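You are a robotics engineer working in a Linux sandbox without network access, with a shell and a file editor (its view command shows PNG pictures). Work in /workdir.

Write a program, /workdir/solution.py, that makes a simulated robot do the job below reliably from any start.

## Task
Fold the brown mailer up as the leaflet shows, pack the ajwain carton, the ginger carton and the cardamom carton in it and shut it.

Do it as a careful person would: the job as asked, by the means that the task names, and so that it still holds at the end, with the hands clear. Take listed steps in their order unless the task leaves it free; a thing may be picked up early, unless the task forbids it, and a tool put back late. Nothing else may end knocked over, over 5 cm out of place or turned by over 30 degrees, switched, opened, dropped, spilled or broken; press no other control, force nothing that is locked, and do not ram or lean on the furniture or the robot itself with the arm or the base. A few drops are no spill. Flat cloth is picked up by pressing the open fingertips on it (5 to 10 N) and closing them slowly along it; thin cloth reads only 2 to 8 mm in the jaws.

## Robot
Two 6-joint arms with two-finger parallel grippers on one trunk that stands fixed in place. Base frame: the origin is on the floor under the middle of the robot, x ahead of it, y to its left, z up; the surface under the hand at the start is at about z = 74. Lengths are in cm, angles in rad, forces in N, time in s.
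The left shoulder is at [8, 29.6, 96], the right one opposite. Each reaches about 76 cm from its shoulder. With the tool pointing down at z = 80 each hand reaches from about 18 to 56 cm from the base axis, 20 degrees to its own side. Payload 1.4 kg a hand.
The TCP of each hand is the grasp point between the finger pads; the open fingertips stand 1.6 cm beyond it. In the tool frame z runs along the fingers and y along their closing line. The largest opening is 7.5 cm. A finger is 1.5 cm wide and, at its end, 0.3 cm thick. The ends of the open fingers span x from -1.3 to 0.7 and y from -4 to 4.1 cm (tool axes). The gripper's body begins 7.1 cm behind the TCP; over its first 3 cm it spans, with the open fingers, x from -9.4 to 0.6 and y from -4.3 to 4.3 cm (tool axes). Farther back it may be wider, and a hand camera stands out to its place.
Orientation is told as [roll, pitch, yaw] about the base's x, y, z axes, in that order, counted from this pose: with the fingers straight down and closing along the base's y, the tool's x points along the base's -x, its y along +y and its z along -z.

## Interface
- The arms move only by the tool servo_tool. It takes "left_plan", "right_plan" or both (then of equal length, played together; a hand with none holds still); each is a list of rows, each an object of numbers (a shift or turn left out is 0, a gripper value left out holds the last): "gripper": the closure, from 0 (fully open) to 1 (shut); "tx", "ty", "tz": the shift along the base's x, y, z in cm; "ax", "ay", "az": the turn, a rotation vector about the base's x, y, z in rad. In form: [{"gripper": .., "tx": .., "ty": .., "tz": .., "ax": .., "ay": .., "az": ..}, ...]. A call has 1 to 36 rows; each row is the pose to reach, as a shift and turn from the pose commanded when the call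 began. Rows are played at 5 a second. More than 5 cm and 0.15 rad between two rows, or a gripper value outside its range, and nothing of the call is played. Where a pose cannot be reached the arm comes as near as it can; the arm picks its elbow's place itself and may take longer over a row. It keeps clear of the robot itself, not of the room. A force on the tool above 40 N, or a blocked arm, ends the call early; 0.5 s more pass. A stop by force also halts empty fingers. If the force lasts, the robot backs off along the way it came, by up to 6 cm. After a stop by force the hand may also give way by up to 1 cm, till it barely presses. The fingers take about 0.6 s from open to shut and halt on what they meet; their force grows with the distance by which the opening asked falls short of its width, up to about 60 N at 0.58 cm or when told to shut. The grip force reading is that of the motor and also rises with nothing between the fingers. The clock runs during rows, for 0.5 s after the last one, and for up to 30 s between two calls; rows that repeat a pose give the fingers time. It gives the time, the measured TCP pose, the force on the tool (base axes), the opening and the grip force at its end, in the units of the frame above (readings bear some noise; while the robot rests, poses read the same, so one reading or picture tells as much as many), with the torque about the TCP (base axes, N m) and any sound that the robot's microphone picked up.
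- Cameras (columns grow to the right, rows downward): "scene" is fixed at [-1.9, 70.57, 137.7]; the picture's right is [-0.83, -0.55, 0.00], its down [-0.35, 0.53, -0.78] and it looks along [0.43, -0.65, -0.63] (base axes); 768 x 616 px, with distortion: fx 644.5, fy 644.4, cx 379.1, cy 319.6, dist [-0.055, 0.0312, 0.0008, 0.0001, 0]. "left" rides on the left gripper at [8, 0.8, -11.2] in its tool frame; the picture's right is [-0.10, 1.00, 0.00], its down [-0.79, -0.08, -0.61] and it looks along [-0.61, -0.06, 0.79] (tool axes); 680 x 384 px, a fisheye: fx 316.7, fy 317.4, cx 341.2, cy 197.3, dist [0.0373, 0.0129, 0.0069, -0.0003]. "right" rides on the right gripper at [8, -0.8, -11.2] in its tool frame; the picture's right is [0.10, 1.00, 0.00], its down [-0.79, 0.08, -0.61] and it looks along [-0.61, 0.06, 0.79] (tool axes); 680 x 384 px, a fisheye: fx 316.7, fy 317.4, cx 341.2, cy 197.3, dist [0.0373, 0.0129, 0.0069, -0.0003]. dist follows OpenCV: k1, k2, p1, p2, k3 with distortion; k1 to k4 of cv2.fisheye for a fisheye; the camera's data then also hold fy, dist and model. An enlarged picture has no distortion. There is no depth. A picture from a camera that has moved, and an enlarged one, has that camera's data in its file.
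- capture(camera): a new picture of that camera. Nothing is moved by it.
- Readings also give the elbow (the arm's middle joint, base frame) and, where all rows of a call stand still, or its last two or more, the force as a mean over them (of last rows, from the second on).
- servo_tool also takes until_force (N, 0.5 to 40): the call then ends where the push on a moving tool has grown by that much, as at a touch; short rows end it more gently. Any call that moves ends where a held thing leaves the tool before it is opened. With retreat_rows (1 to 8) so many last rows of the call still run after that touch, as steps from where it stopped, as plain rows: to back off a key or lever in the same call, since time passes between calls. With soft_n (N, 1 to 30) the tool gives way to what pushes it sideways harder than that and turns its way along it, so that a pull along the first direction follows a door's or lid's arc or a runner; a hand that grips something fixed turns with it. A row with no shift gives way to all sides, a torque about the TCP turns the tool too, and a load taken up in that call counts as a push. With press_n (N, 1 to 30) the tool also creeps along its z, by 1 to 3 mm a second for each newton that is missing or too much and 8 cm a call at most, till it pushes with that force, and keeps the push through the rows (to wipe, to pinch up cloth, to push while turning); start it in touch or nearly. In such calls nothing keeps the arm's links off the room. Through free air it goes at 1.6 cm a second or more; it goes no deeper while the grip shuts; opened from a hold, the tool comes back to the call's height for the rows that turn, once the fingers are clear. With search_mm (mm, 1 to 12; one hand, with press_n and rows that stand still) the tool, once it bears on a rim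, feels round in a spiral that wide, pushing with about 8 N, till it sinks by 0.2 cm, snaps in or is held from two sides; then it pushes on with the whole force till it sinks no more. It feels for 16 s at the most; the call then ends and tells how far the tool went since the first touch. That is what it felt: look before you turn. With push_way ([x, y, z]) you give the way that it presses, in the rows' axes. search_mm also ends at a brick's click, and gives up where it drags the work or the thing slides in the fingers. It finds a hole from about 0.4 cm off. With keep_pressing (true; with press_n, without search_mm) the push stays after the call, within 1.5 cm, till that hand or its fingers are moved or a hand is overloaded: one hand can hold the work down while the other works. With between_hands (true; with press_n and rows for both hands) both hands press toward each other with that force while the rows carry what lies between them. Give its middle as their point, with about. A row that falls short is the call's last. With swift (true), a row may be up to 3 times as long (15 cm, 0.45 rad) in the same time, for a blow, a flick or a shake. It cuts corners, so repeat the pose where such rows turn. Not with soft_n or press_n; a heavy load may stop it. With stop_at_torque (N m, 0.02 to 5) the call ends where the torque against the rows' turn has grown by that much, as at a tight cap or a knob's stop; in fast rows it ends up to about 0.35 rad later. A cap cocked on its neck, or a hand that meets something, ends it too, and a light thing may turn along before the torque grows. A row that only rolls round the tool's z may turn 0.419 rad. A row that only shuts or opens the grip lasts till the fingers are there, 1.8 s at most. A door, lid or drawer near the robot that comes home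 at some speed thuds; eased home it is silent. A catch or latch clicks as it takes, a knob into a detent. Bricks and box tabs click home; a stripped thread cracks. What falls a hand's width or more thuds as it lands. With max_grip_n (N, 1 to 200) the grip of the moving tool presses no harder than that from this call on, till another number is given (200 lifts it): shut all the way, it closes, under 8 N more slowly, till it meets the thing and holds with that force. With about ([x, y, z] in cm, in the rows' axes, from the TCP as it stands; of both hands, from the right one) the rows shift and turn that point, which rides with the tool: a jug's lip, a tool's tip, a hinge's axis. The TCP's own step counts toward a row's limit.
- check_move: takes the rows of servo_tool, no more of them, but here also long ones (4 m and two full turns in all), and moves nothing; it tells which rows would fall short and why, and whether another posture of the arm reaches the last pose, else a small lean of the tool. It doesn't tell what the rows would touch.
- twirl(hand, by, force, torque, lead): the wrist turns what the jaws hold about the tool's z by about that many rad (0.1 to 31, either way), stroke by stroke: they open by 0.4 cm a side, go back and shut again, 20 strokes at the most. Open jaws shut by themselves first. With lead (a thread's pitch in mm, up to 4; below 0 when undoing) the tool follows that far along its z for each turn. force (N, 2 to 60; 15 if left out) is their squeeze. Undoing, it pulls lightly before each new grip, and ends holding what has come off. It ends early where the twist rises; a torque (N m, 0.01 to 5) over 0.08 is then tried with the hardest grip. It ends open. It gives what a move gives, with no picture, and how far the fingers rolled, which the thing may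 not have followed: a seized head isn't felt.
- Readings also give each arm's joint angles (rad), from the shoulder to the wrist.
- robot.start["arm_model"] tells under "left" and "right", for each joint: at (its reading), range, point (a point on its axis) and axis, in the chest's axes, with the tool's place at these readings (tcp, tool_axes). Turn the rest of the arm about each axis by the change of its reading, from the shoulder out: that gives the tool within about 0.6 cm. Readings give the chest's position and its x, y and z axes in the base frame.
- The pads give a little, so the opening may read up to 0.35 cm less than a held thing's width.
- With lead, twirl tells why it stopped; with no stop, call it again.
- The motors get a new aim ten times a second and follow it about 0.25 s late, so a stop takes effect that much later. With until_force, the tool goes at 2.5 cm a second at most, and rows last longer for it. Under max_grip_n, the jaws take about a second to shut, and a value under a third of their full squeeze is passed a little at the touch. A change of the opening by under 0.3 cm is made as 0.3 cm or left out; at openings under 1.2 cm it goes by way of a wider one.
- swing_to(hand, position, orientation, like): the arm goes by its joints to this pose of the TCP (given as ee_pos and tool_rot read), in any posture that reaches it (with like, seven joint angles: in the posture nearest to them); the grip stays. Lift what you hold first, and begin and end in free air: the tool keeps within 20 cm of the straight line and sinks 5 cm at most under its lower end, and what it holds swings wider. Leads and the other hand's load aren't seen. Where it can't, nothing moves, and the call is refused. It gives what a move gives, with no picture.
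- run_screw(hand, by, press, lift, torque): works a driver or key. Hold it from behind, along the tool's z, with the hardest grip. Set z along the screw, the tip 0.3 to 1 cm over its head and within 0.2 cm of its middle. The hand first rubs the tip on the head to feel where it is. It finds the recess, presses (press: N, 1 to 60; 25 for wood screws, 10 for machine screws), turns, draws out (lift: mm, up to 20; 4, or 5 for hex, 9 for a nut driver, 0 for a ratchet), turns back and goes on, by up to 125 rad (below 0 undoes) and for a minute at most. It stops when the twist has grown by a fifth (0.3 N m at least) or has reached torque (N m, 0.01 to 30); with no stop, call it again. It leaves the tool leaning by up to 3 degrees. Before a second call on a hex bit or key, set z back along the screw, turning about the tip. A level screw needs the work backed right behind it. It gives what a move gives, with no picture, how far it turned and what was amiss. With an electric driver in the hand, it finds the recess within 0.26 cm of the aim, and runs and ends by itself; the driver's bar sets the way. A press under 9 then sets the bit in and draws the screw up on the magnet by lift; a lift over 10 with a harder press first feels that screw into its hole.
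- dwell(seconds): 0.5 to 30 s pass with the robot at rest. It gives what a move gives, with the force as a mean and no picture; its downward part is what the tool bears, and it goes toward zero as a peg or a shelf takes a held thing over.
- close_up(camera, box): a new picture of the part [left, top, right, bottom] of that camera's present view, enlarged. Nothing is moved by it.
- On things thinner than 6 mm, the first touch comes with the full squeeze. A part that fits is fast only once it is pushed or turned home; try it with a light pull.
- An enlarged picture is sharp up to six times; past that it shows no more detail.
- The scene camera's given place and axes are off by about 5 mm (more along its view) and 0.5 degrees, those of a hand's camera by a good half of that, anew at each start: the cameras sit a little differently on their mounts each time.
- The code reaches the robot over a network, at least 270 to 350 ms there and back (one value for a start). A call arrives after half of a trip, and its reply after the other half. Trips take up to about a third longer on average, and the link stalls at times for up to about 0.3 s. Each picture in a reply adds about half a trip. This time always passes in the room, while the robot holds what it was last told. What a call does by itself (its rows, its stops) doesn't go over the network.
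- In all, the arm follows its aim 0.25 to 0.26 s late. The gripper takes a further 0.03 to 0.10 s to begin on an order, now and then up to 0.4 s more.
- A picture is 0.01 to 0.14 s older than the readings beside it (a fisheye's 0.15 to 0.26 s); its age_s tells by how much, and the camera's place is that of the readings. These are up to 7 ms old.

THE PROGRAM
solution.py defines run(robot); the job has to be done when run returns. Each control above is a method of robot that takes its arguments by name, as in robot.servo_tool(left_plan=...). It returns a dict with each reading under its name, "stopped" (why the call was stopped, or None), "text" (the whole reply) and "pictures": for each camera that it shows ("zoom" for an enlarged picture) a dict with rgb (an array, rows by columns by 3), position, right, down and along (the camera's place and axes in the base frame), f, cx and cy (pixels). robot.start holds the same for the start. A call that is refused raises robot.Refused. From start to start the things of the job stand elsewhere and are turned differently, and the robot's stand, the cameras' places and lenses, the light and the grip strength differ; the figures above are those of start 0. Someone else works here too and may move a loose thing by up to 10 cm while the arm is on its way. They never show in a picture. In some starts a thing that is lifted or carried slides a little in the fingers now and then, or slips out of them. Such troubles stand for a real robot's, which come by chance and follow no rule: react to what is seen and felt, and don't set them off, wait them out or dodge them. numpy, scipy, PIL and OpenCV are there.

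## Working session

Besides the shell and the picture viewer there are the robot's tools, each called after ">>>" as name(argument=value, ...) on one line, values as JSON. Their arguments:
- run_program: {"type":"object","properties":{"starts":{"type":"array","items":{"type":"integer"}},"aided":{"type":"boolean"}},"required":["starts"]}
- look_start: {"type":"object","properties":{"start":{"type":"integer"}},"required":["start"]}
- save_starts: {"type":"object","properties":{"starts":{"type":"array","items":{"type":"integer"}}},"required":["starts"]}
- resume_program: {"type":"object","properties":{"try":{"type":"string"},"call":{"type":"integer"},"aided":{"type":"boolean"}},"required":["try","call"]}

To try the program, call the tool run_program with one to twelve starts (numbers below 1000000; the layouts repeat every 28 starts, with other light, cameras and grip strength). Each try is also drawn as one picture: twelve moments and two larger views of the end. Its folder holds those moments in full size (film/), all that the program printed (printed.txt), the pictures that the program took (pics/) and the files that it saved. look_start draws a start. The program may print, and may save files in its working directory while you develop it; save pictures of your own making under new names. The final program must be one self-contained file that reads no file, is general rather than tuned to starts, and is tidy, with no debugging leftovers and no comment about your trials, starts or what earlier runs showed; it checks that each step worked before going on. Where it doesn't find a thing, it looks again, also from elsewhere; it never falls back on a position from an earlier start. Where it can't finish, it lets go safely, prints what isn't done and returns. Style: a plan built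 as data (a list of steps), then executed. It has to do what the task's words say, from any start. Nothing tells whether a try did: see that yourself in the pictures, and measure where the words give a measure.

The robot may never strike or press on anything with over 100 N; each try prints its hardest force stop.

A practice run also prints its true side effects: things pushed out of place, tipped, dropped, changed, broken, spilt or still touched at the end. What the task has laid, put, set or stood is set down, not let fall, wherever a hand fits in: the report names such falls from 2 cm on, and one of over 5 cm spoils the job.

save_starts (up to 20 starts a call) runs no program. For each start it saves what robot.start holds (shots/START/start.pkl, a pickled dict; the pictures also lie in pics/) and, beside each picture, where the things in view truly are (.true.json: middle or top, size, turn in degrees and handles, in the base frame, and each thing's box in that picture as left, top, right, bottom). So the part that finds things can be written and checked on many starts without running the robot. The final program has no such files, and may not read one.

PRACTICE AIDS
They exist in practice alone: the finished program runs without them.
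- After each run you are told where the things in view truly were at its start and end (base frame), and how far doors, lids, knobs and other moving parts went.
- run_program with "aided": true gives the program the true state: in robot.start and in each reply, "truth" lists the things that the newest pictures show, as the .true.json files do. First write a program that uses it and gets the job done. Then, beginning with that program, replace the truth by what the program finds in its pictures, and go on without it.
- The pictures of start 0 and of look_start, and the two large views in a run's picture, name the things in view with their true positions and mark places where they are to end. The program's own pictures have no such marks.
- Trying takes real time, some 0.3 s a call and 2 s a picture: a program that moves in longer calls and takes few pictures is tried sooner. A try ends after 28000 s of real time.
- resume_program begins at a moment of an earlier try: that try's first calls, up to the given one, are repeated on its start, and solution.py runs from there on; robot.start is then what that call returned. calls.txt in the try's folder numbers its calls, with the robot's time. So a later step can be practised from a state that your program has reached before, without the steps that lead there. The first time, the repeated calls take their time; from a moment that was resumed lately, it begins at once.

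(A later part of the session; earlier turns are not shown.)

View /workdir/tmp/a.jpg

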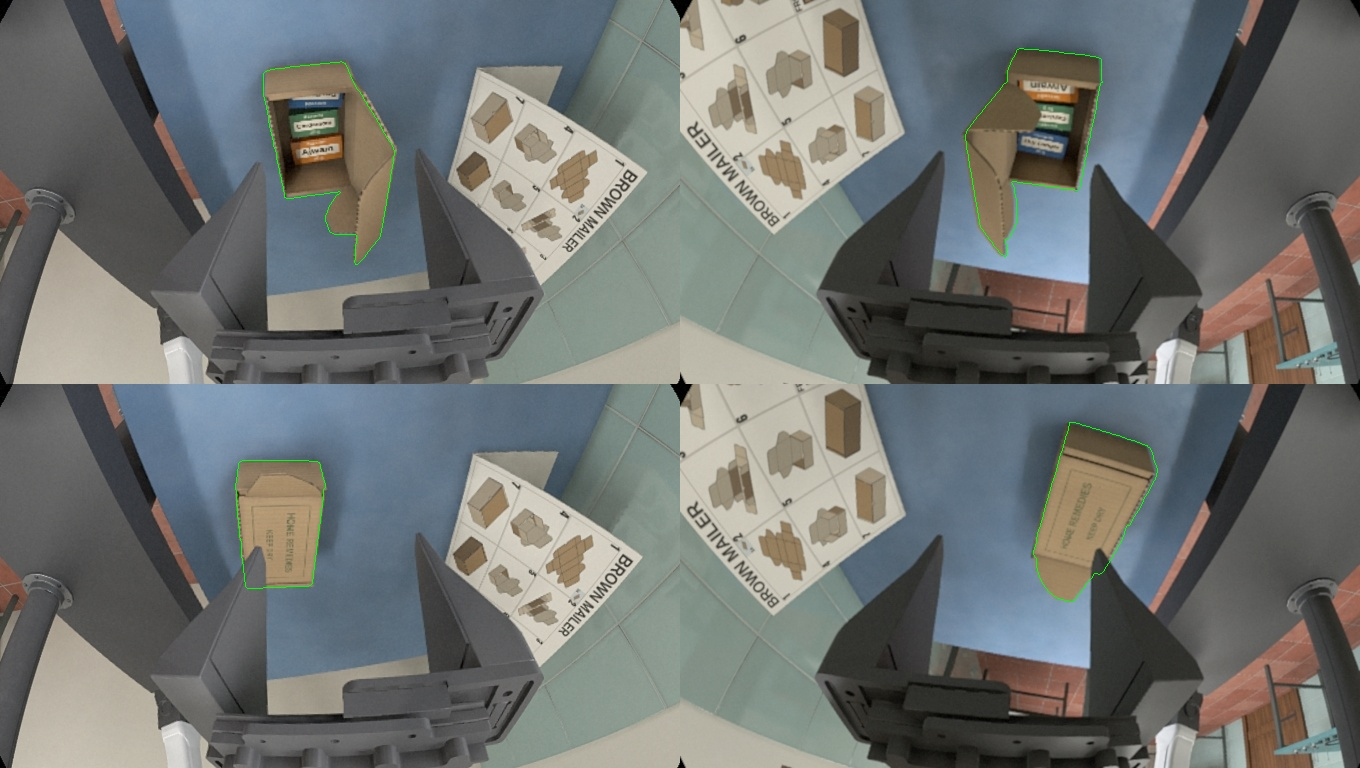

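```bash
cd /workdir && wc -l src/*.py && cat src/base.py
```

```text
  279 src/base.py
  114 src/dev.py
    1 src/exp.py
  841 src/job.py
   11 src/main.py
   99 src/model.py
   58 src/plan.py
  238 src/vision.py
 1641 total
import copy
import re
from typing import Callable, NamedTuple

import cv2
import numpy as np
from scipy.optimize import least_squares
from scipy.spatial.transform import Rotation as Rot

# ---- Small geometry (cm, N; angles in degrees where a name ends in d or the plan gives them) ----
HANDS = ('left', 'right')
SIDE = {'left': 1, 'right': -1}
OTHER = {'left': 'right', 'right': 'left'}
UP = np.array([0, 0, 1.0])
TABLE = 74.0
DOWN = np.diag([-1.0, 1.0, -1.0])
norm = np.linalg.norm


class Trouble(Exception):
    """A step did not work."""


def vec(*a): return np.array(a, float)
def unit(v): return np.asarray(v, float) / norm(v)
def turn(v): return cv2.Rodrigues(np.asarray(v, float).reshape(3, 1))[0]
def spin(deg): return turn(UP * np.radians(deg))
def rotvec(R): return Rot.from_matrix(R).as_rotvec()
def sind(a): return np.sin(np.radians(a))
def cosd(a): return np.cos(np.radians(a))
def tand(a): return np.tan(np.radians(a))
def atand(y, x): return np.degrees(np.arctan2(y, x))
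def wrap(a, period=360): return (a + period / 2) % period - period / 2


def tool(z, x):
    """The tool's axes: fingers along z, camera side toward x."""
    z = unit(z)
    x = unit(np.asarray(x, float) - z * (z @ x))
    return np.column_stack([x, np.cross(z, x), z])


# ---- The arms ----
JOINTS = [0, 1, 3, 4, 5, 6]
STIFF = vec(80, 80, 80, 12, 11, 11) * 100        # N cm / rad
RUB = vec(3, 9, 7, 5, 5, 4) / 1000               # lag of each joint from friction, rad
SAG = vec(0, 3, -3, 0, 0, 0) / 1000
BENT = 0.75                                      # least angle of the elbow; a straighter arm does not keep to its path
FLEX = 0.08                                      # give of the links, as a share of the motors' give
TIP = vec(-0.2, 0, 1.6)                          # end of the shut fingers in the tool frame
GAPE = 7.5
# The gripper's outermost points in the tool frame (camera, plate, open fingers, wrist), and the space that the robot's stand takes.
HULL = np.array([(x, s * y, z) for s in (1, -1) for x, y, z in (
    (10.3, 2, -11), (10.3, 2, -14.5), (-9.4, 4.3, -7.1), (-7, 6.6, -5.9), (1, 6.6, -5.9), (5, 5, -20), (-5, 5, -20))])
STAND = vec(19.8, 45.5, 87.8)


class Chain:
    def __init__(self, model, chest):
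        self.zero = np.array(model['at'])[JOINTS]
        self.limits = np.array(model['range'])[JOINTS]
        self.points = np.array(model['point'])[JOINTS] + chest
        self.axes = np.array([unit(model['axis'][j]) for j in JOINTS])
        self.tcp = np.array(model['tcp']) + chest
        self.R = Rot.from_matrix(np.array(model['tool_axes']).T).as_matrix()

    def adjusted(self, x):
        """This arm with joint offsets x[:6], and its foot shifted by x[6:9] and turned by x[9:12]."""
        c, B, foot = copy.copy(self), turn(x[9:12]), self.points[0]
        c.zero, c.axes, c.R = self.zero - x[:6], self.axes @ B.T, B @ self.R
        c.points, c.tcp = ((p - foot) @ B.T + foot + x[6:9] for p in (self.points, self.tcp))
        return c

    def links(self, q):
        R, t, points, axes = np.eye(3), np.zeros(3), [], []
        for p, a, d in zip(self.points, self.axes, q - self.zero):
            points.append(R @ p + t)
            axes.append(R @ a)
            Q = turn(a * d)
            R, t = R @ Q, t + R @ (p - Q @ p)
        return R @ self.tcp + t, R @ self.R, np.array(points), np.array(axes)

    def fk(self, q): return self.links(q)[:2]

    def jac(self, q, off=np.zeros(3)):
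        p, R, points, axes = self.links(q)
        return p, R, np.vstack([np.cross(axes, p + R @ off - points).T, axes.T])

    def ik(self, p, R, q, rounds=40):
        weight = vec(1, 1, 1, 20, 20, 20)
        for _ in range(rounds):
            a, B, J = self.jac(q)
            e, J = np.r_[p - a, rotvec(R @ B.T)] * weight, J * weight[:, None]
            if e @ e < 1e-4: break
            dq = np.linalg.solve(J.T @ J + np.eye(6), J.T @ e)
            q = np.clip(q + dq * min(1, 0.4 / (np.abs(dq).max() + 1e-9)), *self.limits.T)
        return q, norm(e)


class Way:
    """A waypoint: the tool's point `off` is at p and bears on the work with f; the jaws are `gap` apart."""
    def __init__(self, p, R, gap=None, f=(0, 0, 0), off=TIP):
        self.p, self.R, self.gap, self.f, self.off = vec(*p), R, gap, vec(*f), vec(*off)

    @property
    def tcp(self): return self.p - self.R @ self.off

    def but(self, shift=(0, 0, 0), **changes):
        w = copy.copy(self)
        w.__dict__.update(changes)
        w.p, w.f = w.p + shift, vec(*w.f)
        return w

    def angle(self, o): return norm(rotvec(o.R @ self.R.T))

    def rows_to(self, o, step):
        """How many rows the move takes; toward the table it goes slowly."""
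        sinking = (self.tcp[2] - o.tcp[2]) * (o.p[2] < TABLE + 10)
        return max(norm(o.tcp - self.tcp) / step + norm(o.f - self.f) / 4, self.angle(o) / 0.12, sinking / 2, 1)

    def toward(self, o, t):
        p = self.tcp + self.R @ o.off
        return Way(p + (o.p - p) * t, turn(rotvec(o.R @ self.R.T) * t) @ self.R,
                   self.gap + (o.gap - self.gap) * t, self.f + (o.f - self.f) * t, o.off)


class Arm:
    """One arm: `told` is the kinematics that the robot reads and takes, `true` the calibrated one."""
    def __init__(self, name, start):
        self.name, self.side = name, SIDE[name]
        self.told = self.true = Chain(start['arm_model'][name], vec(*start['chest position']))
        self.mount = np.zeros(6)
        self.read(start)
        self.rebase(self.width)

    def read(self, reply):
        get = lambda key: reply[f'{self.name}_{key}']
        self.reading = vec(*get('ee_pos')), Rot.from_euler('xyz', get('tool_rot')).as_matrix() @ DOWN
        self.q = self.told.ik(*self.reading, np.array(get('joint angles'))[JOINTS])[0]
        self.width, self.felt = get('width'), norm(get('contact_force'))

    def rebase(self, gap):
        """Takes the measured pose as the commanded one."""
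        self.sent, self.goal, self.loaded, self.lag = self.reading, self.q, self.q, np.zeros(6)
        p, R = self.true.fk(self.q)
        self.aim = Way(p + R @ TIP, R, gap)

    def pose(self): return self.true.fk(self.q - FLEX * (self.loaded - self.q))

    def tip(self):
        p, R = self.pose()
        return p + R @ self.aim.off

    def push(self):
        """The force of the tool on the work, from the give of the joints."""
        J, w = self.true.jac(self.q, self.aim.off)[2][:3], 1 / (STIFF * RUB)
        return np.linalg.lstsq(J.T * w[:, None], STIFF * (self.loaded - self.q) * w, rcond=None)[0]

    def solve(self, w):
        seed = vec(np.arctan2(w.p[1] - 30 * self.side, w.p[0] - 6), 0.5, 1.4, 1.0, self.told.limits[4].mean(), 0)
        return self.true.ik(w.tcp, w.R, np.clip(seed, *self.true.limits.T), 60)

    def halfway(self, a, b):
        """The waypoint between two others, turned the way round that the wrist can go."""
        return a.toward(b, 0.5).but(R=self.true.fk((self.solve(a)[0] + self.solve(b)[0]) / 2)[1])

    def reaches(self, w, margin=0.05):
        q, miss = self.solve(w)
        free = np.abs(q - self.true.limits.T).min() > margin and q[2] > BENT + margin
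        return miss < 0.05 and free and not (np.abs(HULL @ w.R.T + w.tcp) < STAND).all(1).any()

    def nearest(self, w, q):
        """Joint angles within their ranges that bring the point to its place, with the tool turned as little as need be."""
        def misses(q):
            p, R = self.true.fk(q)
            return np.r_[p + R @ w.off - w.p, 2 * rotvec(R @ w.R.T)]
        low, high = self.true.limits.T + [[0.015], [-0.015]]
        low[2] = BENT
        best = least_squares(misses, np.clip(q, low, high), bounds=(low, high), max_nfev=30)
        log(f'  eased {norm(best.fun[:3]):.1f} {norm(best.fun[3:]) / 2 * 57:.0f}') if norm(best.fun) > 0.1 else 0
        if norm(best.fun) > 0.5: raise Trouble(f'the {self.name} hand cannot reach {np.round(w.p)}')
        return best.x

    def rows(self, ways):
        """For each waypoint the joints' aim: led by their give under the load, and by their friction."""
        goal, before, lag, out = self.goal, self.q, self.lag, []
        for w in ways:
            goal, miss = self.true.ik(w.tcp, w.R, goal)
            if miss > 0.1 or goal[2] < BENT: goal = self.nearest(w, goal)
            give = self.true.jac(goal, w.off)[2][:3].T @ w.f / STIFF
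            lag = np.clip(lag + 2 * (goal + FLEX * give - before), -RUB, RUB)
            before, loaded = goal + FLEX * give, goal + (1 + FLEX) * give
            out.append((self.told.fk(np.clip(loaded + lag + SAG, *self.told.limits.T)), w, goal, loaded, lag))
        return out


class Bot:
    def __init__(self, robot):
        self.robot, self.reply, self.clicks = robot, robot.start, 0
        self.arm = {h: Arm(h, robot.start) for h in HANDS}

    def rows(self, paths, step):
        """Cuts waypoints, {hand: [Way, ...]}, into rows that keep both hands in step with each other."""
        now, ways = {h: self.arm[h].aim for h in paths}, {h: [] for h in paths}
        for i in range(max(map(len, paths.values()))):
            nxt = {h: p[min(i, len(p) - 1)] for h, p in paths.items()}
            nxt = {h: w.but(gap=now[h].gap) if w.gap is None else w for h, w in nxt.items()}
            wide = any(now[h].angle(w) > 2.0 for h, w in nxt.items())
            for stage in [{h: self.arm[h].halfway(now[h], w) for h, w in nxt.items()}, nxt] if wide else [nxt]:
                n = int(np.ceil(max(now[h].rows_to(w, step) for h, w in stage.items()) - 1e-6))
                for h in paths: ways[h] += [now[h].toward(stage[h], (j + 1) / n) for j in range(n)]
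                now = stage
        return {h: self.arm[h].rows(w) for h, w in ways.items()}

    def plans(self, rows):
        plans = {}
        for h, part in rows.items():
            p0, R0 = self.arm[h].sent
            plans[h + '_plan'] = [
                dict(zip(('tx', 'ty', 'tz', 'ax', 'ay', 'az', 'gripper'),
                         map(float, (*(p - p0), *rotvec(R @ R0.T), np.clip(1 - w.gap / GAPE, 0, 1)))))
                for (p, R), w, *_ in part]
        return plans

    def allows(self, hand, *ways):
        """Whether the robot would take the hand through these waypoints, clear of its own body."""
        try:
            rows = self.rows({hand: ways}, 4.0)[hand]
            return 'fall short' not in self.robot.check_move(**self.plans({hand: rows[::-1 - len(rows) // 36][::-1]}))['text']
        except (Trouble, self.robot.Refused):
            return False

    def move(self, paths, step=4.0, hold=0, carrying=False, patience=2, **options):
        """Takes the hands through their waypoints. After a stop they go on more gently, unless their load is lost."""
        rows = {h: r + r[-1:] * hold for h, r in self.rows(paths, step).items()}
        for done in range(0, max(map(len, rows.values())), 36):
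            stop = self.play({h: r[done:done + 36] for h, r in rows.items()}, options)
            if not stop: continue
            log('STOP', stop[:130])
            pressing = {h: [a.aim.but(f=0.85 * a.aim.f)] for h, a in self.arm.items() if h not in paths and a.aim.f.any()}
            self.regain()
            if not patience or carrying and 'left the tool' in stop: raise Trouble(f'a move ended early: {stop}')
            if pressing: self.move(pressing, 1, patience=patience - 1)
            number = lambda pattern, default: float(next(iter(re.findall(pattern, stop)), default))
            done += int(number(r'row (\d+)', 1)) - (number(r'short by ([\d.]+)', 9) > 1.5)
            rest = {h: [w.but(f=0.85 * w.f) for _, w, *_ in r[done:]] for h, r in rows.items()}
            if all(rest.values()): self.move(rest, step / 2, 0, carrying, patience - 1, **options)
            return

    def take(self, reply):
        self.reply = reply
        self.clicks += reply['text'].count('click')
        for arm in self.arm.values(): arm.read(reply)

    def play(self, rows, options):
        """One call of the servo; returns why it ended early or fell short, if it did."""
        try:
            self.take(self.robot.servo_tool(**self.plans(rows), **options))
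        except self.robot.Refused as why:
            raise Trouble(f'a move was refused: {why}')
        for h, part in rows.items():
            arm = self.arm[h]
            arm.sent, arm.aim, arm.goal, arm.loaded, arm.lag = part[-1]
        return self.reply['stopped'] or ' '.join(f'{k}: {v}' for k, v in self.reply.items() if 'out of reach' in k)

    def regain(self):
        """After a stop the commanded poses are unsure; each hand is sent to where it stands, to know them again."""
        for h, arm in self.arm.items():
            arm.rebase(arm.aim.gap)
            p, R = arm.sent
            try:
                self.take(self.robot.swing_to(hand=h, position=p.tolist(), like=self.reply[f'{h}_joint angles'],
                                              orientation=Rot.from_matrix(R @ DOWN).as_euler('xyz').tolist()))
            except self.robot.Refused as why:
                print(f'The {h} hand stays as it stopped: {why}')

    def photo(self, camera):
        picture = self.robot.capture(camera=camera)['pictures'][camera]
        return View(picture, self.arm.get(camera))
```

```bash
cd /workdir && cat src/plan.py src/dev.py fin.py mk.py
```

```text
# ---- The plan ----
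class Step(NamedTuple):
    words: str
    move: Callable               # what the hands do, with these arguments
    arguments: tuple = ()
    creases: dict = None         # how the creases should stand after it: {name: (expected, least, most)}
    before: Callable = None      # puts the mailer back if it has left its place


def across(*step): return Step(*step, before=Folder.keep_across)
def at_home(*step): return Step(*step, before=Folder.keep_home)
def raised(wall): return {wall: (88, 68, 108), **{f'{hand} {wall} ear': (-25, -80, 30) for hand in HANDS}}


PLAN = [
    Step('find the blank', Folder.survey),
    *[Step(f'set the {name} carton aside', Folder.set_aside, (name,), {}) for name in CARTONS],
    Step('lay the blank across the table', Folder.lay_across),
    across('lift the edge of the front wall', Folder.start_front, (), {'front': (13, 6, 40)}),
    across('lift the edge of the tuck flap', Folder.start_tuck, (), {'tuck': (13, 6, 40)}),
    across('raise the back wall', Folder.raise_back, (), raised('back')),
    Step('raise the front wall', Folder.raise_front, (), raised('front')),
    Step('turn the box to face the robot', Folder.turn_to_face, (), {}),
    *[at_home(f'fold in the {hand} {wall} ear', Folder.fold_ear, (hand, wall), {f'{hand} {wall} ear': (88, 62, 125)})
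      for hand in HANDS for wall in ('front', 'back')],
    *[at_home(f'lift the edge of the {hand} side', Folder.start_side, (hand,), {f'{hand} outer': (16, 8, 70)}) for hand in HANDS],
    at_home('set the back wall upright', Folder.true_up, ('right',), {'back': (88, 75, 105)}),
    *[at_home(f'roll and lock the {hand} side', Folder.fold_side, (hand,), {f'{hand} outer': (90, 80, 100)}) for hand in HANDS],
    at_home('pack the ajwain carton', Folder.pack, ('ajwain', 3.6)),
    at_home('pack the ginger carton', Folder.pack, ('ginger', -3.6)),
    at_home('make room for the third carton', Folder.make_room),
    at_home('pack the cardamom carton', Folder.pack, ('cardamom', -0.1)),
    *[at_home(f'slide the {name} carton up to it', Folder.close_up, (name, hand)) for name, hand in (('ajwain', 'right'), ('ginger', 'left'))],
    *[at_home(f'fold the {hand} lid wing', Folder.fold_wing, (hand,), {f'{hand} wing': (93, 72, 125)}) for hand in HANDS],
    at_home('fold the tuck flap', Folder.fold_tuck, ('right',), {'lid': (-14, -45, 20), 'tuck': (53, 35, 125)}),
    at_home('shut the lid', Folder.close_lid, ('right',), {'lid': (90, 80, 100), 'tuck': (90, 70, 125)}),
]


def carry_out(job, step, tries=4):
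    """Does a step and looks at what came of it; if it did not work, backs off, looks, and tries again."""
    creases = step.creases or {}
    for attempt in range(tries):
        try:
            if attempt and step.move is not Folder.survey: job.look({name: job.box[name] for name in creases})
            if step.before: step.before(job)
            step.move(job, *step.arguments)
            if step.creases is not None: job.look({name: limits[0] for name, limits in creases.items()})
            off = [name for name, (_, least, most) in creases.items() if not least < job.box[name] < most]
            if not off: return
            raise Trouble(f'the {off[0]} stands at {job.box[off[0]]:.0f} degrees')
        except Trouble as why:
            log('TROUBLE', why)
            fail(job)
            job.withdraw()
            if attempt == tries - 1: raise


import builtins, pickle, base64, zlib, traceback, time
np.set_printoptions(precision=1, suppress=True, linewidth=200)
SHORT={'front wall':('F','front'),'back wall':('B','back'),'lid':('Lid','lid'),'tuck flap':('Tk','tuck')}
for _s in HANDS:
    for _n,_k,_m in (('front ear','fe','front ear'),('back ear','be','back ear'),('outer wall','o','outer'),('wall top','t','top'),('inner wall','i','inner'),('lid wing','w','wing')): SHORT[f'{_s} {_n}']=(_s[0]+_k,f'{_s} {_m}')
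def log(*a):
    with open('log.txt', 'a') as f: builtins.print(*a, file=f)
class Proxy:
    def __init__(s, r, st): s.r, s.st, s.start, s.Refused = r, st, r.start, r.Refused; s.see(r.start)
    def see(s, rep):
        for t in rep.get('truth', []): s.st['T'][t['name']] = t
        if 'time' in rep: s.st['t'] = rep['time']
        for line in rep.get('text', '').split('\n'):
            if line.strip() and not re.match(r'(time|left|right|chest|stopped|truth|picture|camera|taken|stops so far|[0-9.]+ times)', line): log('   TEXT', line[:150])
    def __getattr__(s, n):
        def call(**k):
            s.st['n'] += 1; rep = getattr(s.r, n)(**k); s.see(rep); return rep
        return call
ST = dict(n=0, T={}, ang={}, fix=None, t=0, pos=None, looks=0, car={})
def to_mine(job, p, yaw):
    m = ST['T']['brown mailer']
    if ST['fix'] is None: ST['fix'] = (vec(*m['centre'][:2], TABLE), job.box.origin, wrap(job.box['yaw'] - m['yaw']))
    o0, o1, dy = ST['fix']; return o1 + spin(dy) @ (vec(*p) - o0), yaw + dy
def true_box(job):
    T = ST['T']; m = T.get('brown mailer')
    if not m or job.arm['left'].true is job.arm['left'].told: return None
    p, yaw = to_mine(job, m['centre'], m['yaw']); b = Box(*p[:2], yaw)
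    for n, (_, k) in SHORT.items(): b[k] = T.get('brown mailer ' + n, {}).get('now', 0)
    return b
def ang(job, hand):
    T=ST['T']; return ' '.join(f'{k}{T.get(f"brown mailer {n}", {}).get("now")}' for k,n in (('o',hand+' outer wall'),('t',hand+' wall top'),('i',hand+' inner wall'),('F','front wall'),('B','back wall')))
def peek(job, *cams):
    for c in cams: job.bot.robot.capture(camera=c)
fmt = lambda a, n=1: ','.join(f'{x:.{n}f}' for x in a).replace('-0.0', '0')
def keep(job, views, expected):
    ST['looks'] += 1; b = true_box(job)
    pickle.dump(dict(views=[dict(at=v.at, axes=v.axes, lens=v.lens, png=cv2.imencode('.png', v.rgb)[1]) for v in views], expected=expected, box=dict(job.box), true=b and dict(b)), open(f'look{ST["looks"]:02d}.pkl', 'wb'))
def report(job, card, table):
    b, e = true_box(job), job.box; o = f"  look{ST['looks']} {e['x']:.1f},{e['y']:.1f},{e['yaw']:.0f} leak{100 * table / max(card, 1):.1f}"
    if b:
        o += f" err {fmt((e.origin - b.origin)[:2])},{wrap(e['yaw'] - b['yaw']):.1f}" + ''.join(f' {s}:{e[k]:.0f}/{b[k]:.0f}' for s, k in SHORT.values() if abs(e[k] - b[k]) > 3.5)
    log(o)
def report_carton(job, name, found):
    t = ST['T'].get(name + ' carton'); o = f'  saw {name} {found}'
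    if t and found is not None and true_box(job): p, yaw = to_mine(job, t['centre'], t['yaw']); o += f" err {fmt(found[:2] - p[:2])},{wrap(found[2] - yaw, 180):.0f}"
    log(o)
def trace(job, tag=''):
    o = f'  {tag}'; f = fmt
    b = true_box(job) if job.box else None
    if b:
        R = spin(job.box['yaw']); d = (b.origin - job.box.origin) @ R; dy = wrap(b['yaw'] - job.box['yaw']); m = ST['T']['brown mailer']
        pos = f" M{f(d[:2])} y{dy:.0f}" + (f" tilt{m['tilt']}" if m['tilt'] else '')
        if pos != ST['pos']: o += pos; ST['pos'] = pos
        for s, k in SHORT.values():
            if abs(b[k] - ST['ang'].get(s, 0)) > .9: o += f' {s}={b[k]:.0f}'; ST['ang'][s] = b[k]
        for n in CARTONS:
            t = ST['T'].get(n + ' carton')
            if not t: continue
            p = (vec(*t['centre']) - (*m['centre'][:2], TABLE)) @ spin(m['yaw'])
            if np.abs(p[:2]).max() < 11:
                s = f" {n[:3]}({f(p)},{wrap(t['yaw'] - m['yaw'] - 90, 180):.0f}" + (f" tilt{t['tilt']})" if t['tilt'] else ')')
                if s != ST['car'].get(n) and (tag in ('put', 'parted', 'fail') or tag == 'end' and not b['left wing'] > 20): o += s; ST['car'][n] = s
    if job.box and tag != 'end':
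        R = spin(job.box['yaw'])
        for h, a in job.arm.items():
            key = tuple(np.round(a.tip() * 2))
            if key == ST.get(h) or a.tip()[2] > TABLE + 17 and abs(a.tip()[1]) > 20: continue
            ST[h] = key; o += f" |{h[0]} {f((a.tip()-job.box.origin)@R)} e{f((a.tip()-a.aim.p)@R)} P{f(a.push()@R,0)}"
    log(re.sub(r' e[-0-9.,]+ P', lambda m: ' P' if max(map(abs, eval(m[0][2:-2]))) < 0.35 else m[0], o))
def snap(job, P=None, rad=22):
    v = View(ST['scene']); P = job.box.origin + UP * 7 if P is None else P; u = v.pixel(P); s = rad * v.lens['f'] / norm(P - v.at)
    job.bot.robot.close_up(camera='scene', box=[int(x) for x in (max(0, u[0] - s), max(0, u[1] - s * .8), min(768, u[0] + s), min(616, u[1] + s * .8))])
class Halt(Exception): pass
def fail(job):
    trace(job, 'fail'); ST['fails'] = ST.get('fails', 0) + 1
    if job.box: snap(job)
    if ST['fails'] > FAILS: raise Halt
def run(robot):
    first = 0
    if STATE:
        job, st, first = pickle.loads(zlib.decompress(base64.b64decode(STATE[min(STATE, key=lambda t: abs(t - robot.start['time']))])))
        ST.update(st, fails=0); j = Folder.__new__(Folder); j.__dict__ = job['job']; job_bot = Bot.__new__(Bot); job_bot.reply = job['reply']; job_bot.clicks = 0
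        job_bot.arm = j.arm = {h: revive(a) for h, a in job['arm'].items()}; job_bot.robot = Proxy(robot, ST); j.bot = job_bot
        j.__dict__.update({k: revive(v) for k, v in j.__dict__.items() if k not in ('bot', 'arm')}); job = j; job.views, job.load = [], None; first = int(FIRST or first)
    else:
        ST['scene'] = dict(robot.start['pictures']['scene'], rgb=np.zeros((2, 2, 3), 'u1')); job = Folder(Proxy(robot, ST))
    for i, step in enumerate(PLAN + [Step('', 0)]):
        words = step.words
        if i < first: continue
        state = dict(job={k: freeze(v) for k, v in job.__dict__.items() if k not in ('bot', 'arm', 'views')}, reply={k: v for k, v in job.bot.reply.items() if k != 'pictures'}, arm={h: freeze(a) for h, a in job.arm.items()})
        pickle.dump((state, ST, i), open(f'ck{i}.pkl', 'wb'))
        if i >= STOP or not words: break
        log(f"[{i}] {words} call {ST['n']} t={ST['t']:.0f}")
        try: carry_out(job, step)
        except Halt: return
        except Exception as e:
            log('FAIL', repr(e) if isinstance(e, Trouble) else traceback.format_exc()[-900:]); trace(job, 'fail'); snap(job); return
        trace(job, 'end')
    if not words: job.park(); log('DONE')
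    snap(job)
def freeze(o):
    if type(o).__name__ == 'Box': return ('@', 'Box', dict(o))
    if type(o).__name__ in ('Arm', 'Chain', 'Way', 'Frame'): return ('@', type(o).__name__, {k: freeze(v) for k, v in o.__dict__.items()})
    if type(o) is dict: return {k: freeze(v) for k, v in o.items()}
    return o
def revive(o):
    if type(o) is tuple and len(o) == 3 and type(o[0]) is str and o[0] == '@':
        c = globals()[o[1]]
        if c is Box: b = Box(); b.update(o[2]); return b
        x = c.__new__(c); x.__dict__ = {k: revive(v) for k, v in o[2].items()}; return x
    if type(o) is dict: return {k: revive(v) for k, v in o.items()}
    return o
#!/usr/bin/env python3
"""Builds the final solution.py: the sources without their logging lines."""
import re,py_compile,os
os.chdir('/workdir')
src=open('src/head.txt').read()+''.join(open(f'src/{f}.py').read() for f in('base','model','vision','job','plan','main'))
out=[l for l in src.split('\n') if not re.match(r'\s*(log|trace|peek|snap|keep|report|report_carton|fail)\(',l)]
open('solution.py','w').write('\n'.join(out)); py_compile.compile('solution.py',doraise=True); print(len(out),'lines')
#!/usr/bin/env python3
"""mk.py [stop] | mk.py run[:step],run[:step].. step [stop] : builds the development solution.py"""
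import sys,glob,base64,zlib,pickle,py_compile,os
os.chdir('/workdir'); a=sys.argv[1:]; state={}; stop=999
if len(a)>=2:
    for r in a[0].split(','):
        r,step=(r.split(':')+[a[1]])[:2]
        d=sorted(glob.glob('runs/*'))[-1] if r=='-' else glob.glob(f'runs/*{r}*')[-1] if '_' in r else glob.glob(f'runs/{int(r):03d}_*')[0]
        raw=open(f'{d}/ck{step}.pkl','rb').read(); st=pickle.loads(raw)[1]; state[st['t']]=base64.b64encode(zlib.compress(raw)).decode()
        print('resume',os.path.basename(d),'call',st['n'])
    a=a[2:]
if a: stop=int(a[0])
src=''.join(open(f'src/{f}.py').read() for f in('base','model','vision','job','plan','exp','dev'))
open('solution.py','w').write(src+f'STATE={state!r}\nFIRST={os.environ.get("FIRST",0)}\nSTOP={stop}\nFAILS={os.environ.get("FAILS",2)}\n'); py_compile.compile('solution.py',doraise=True)
```

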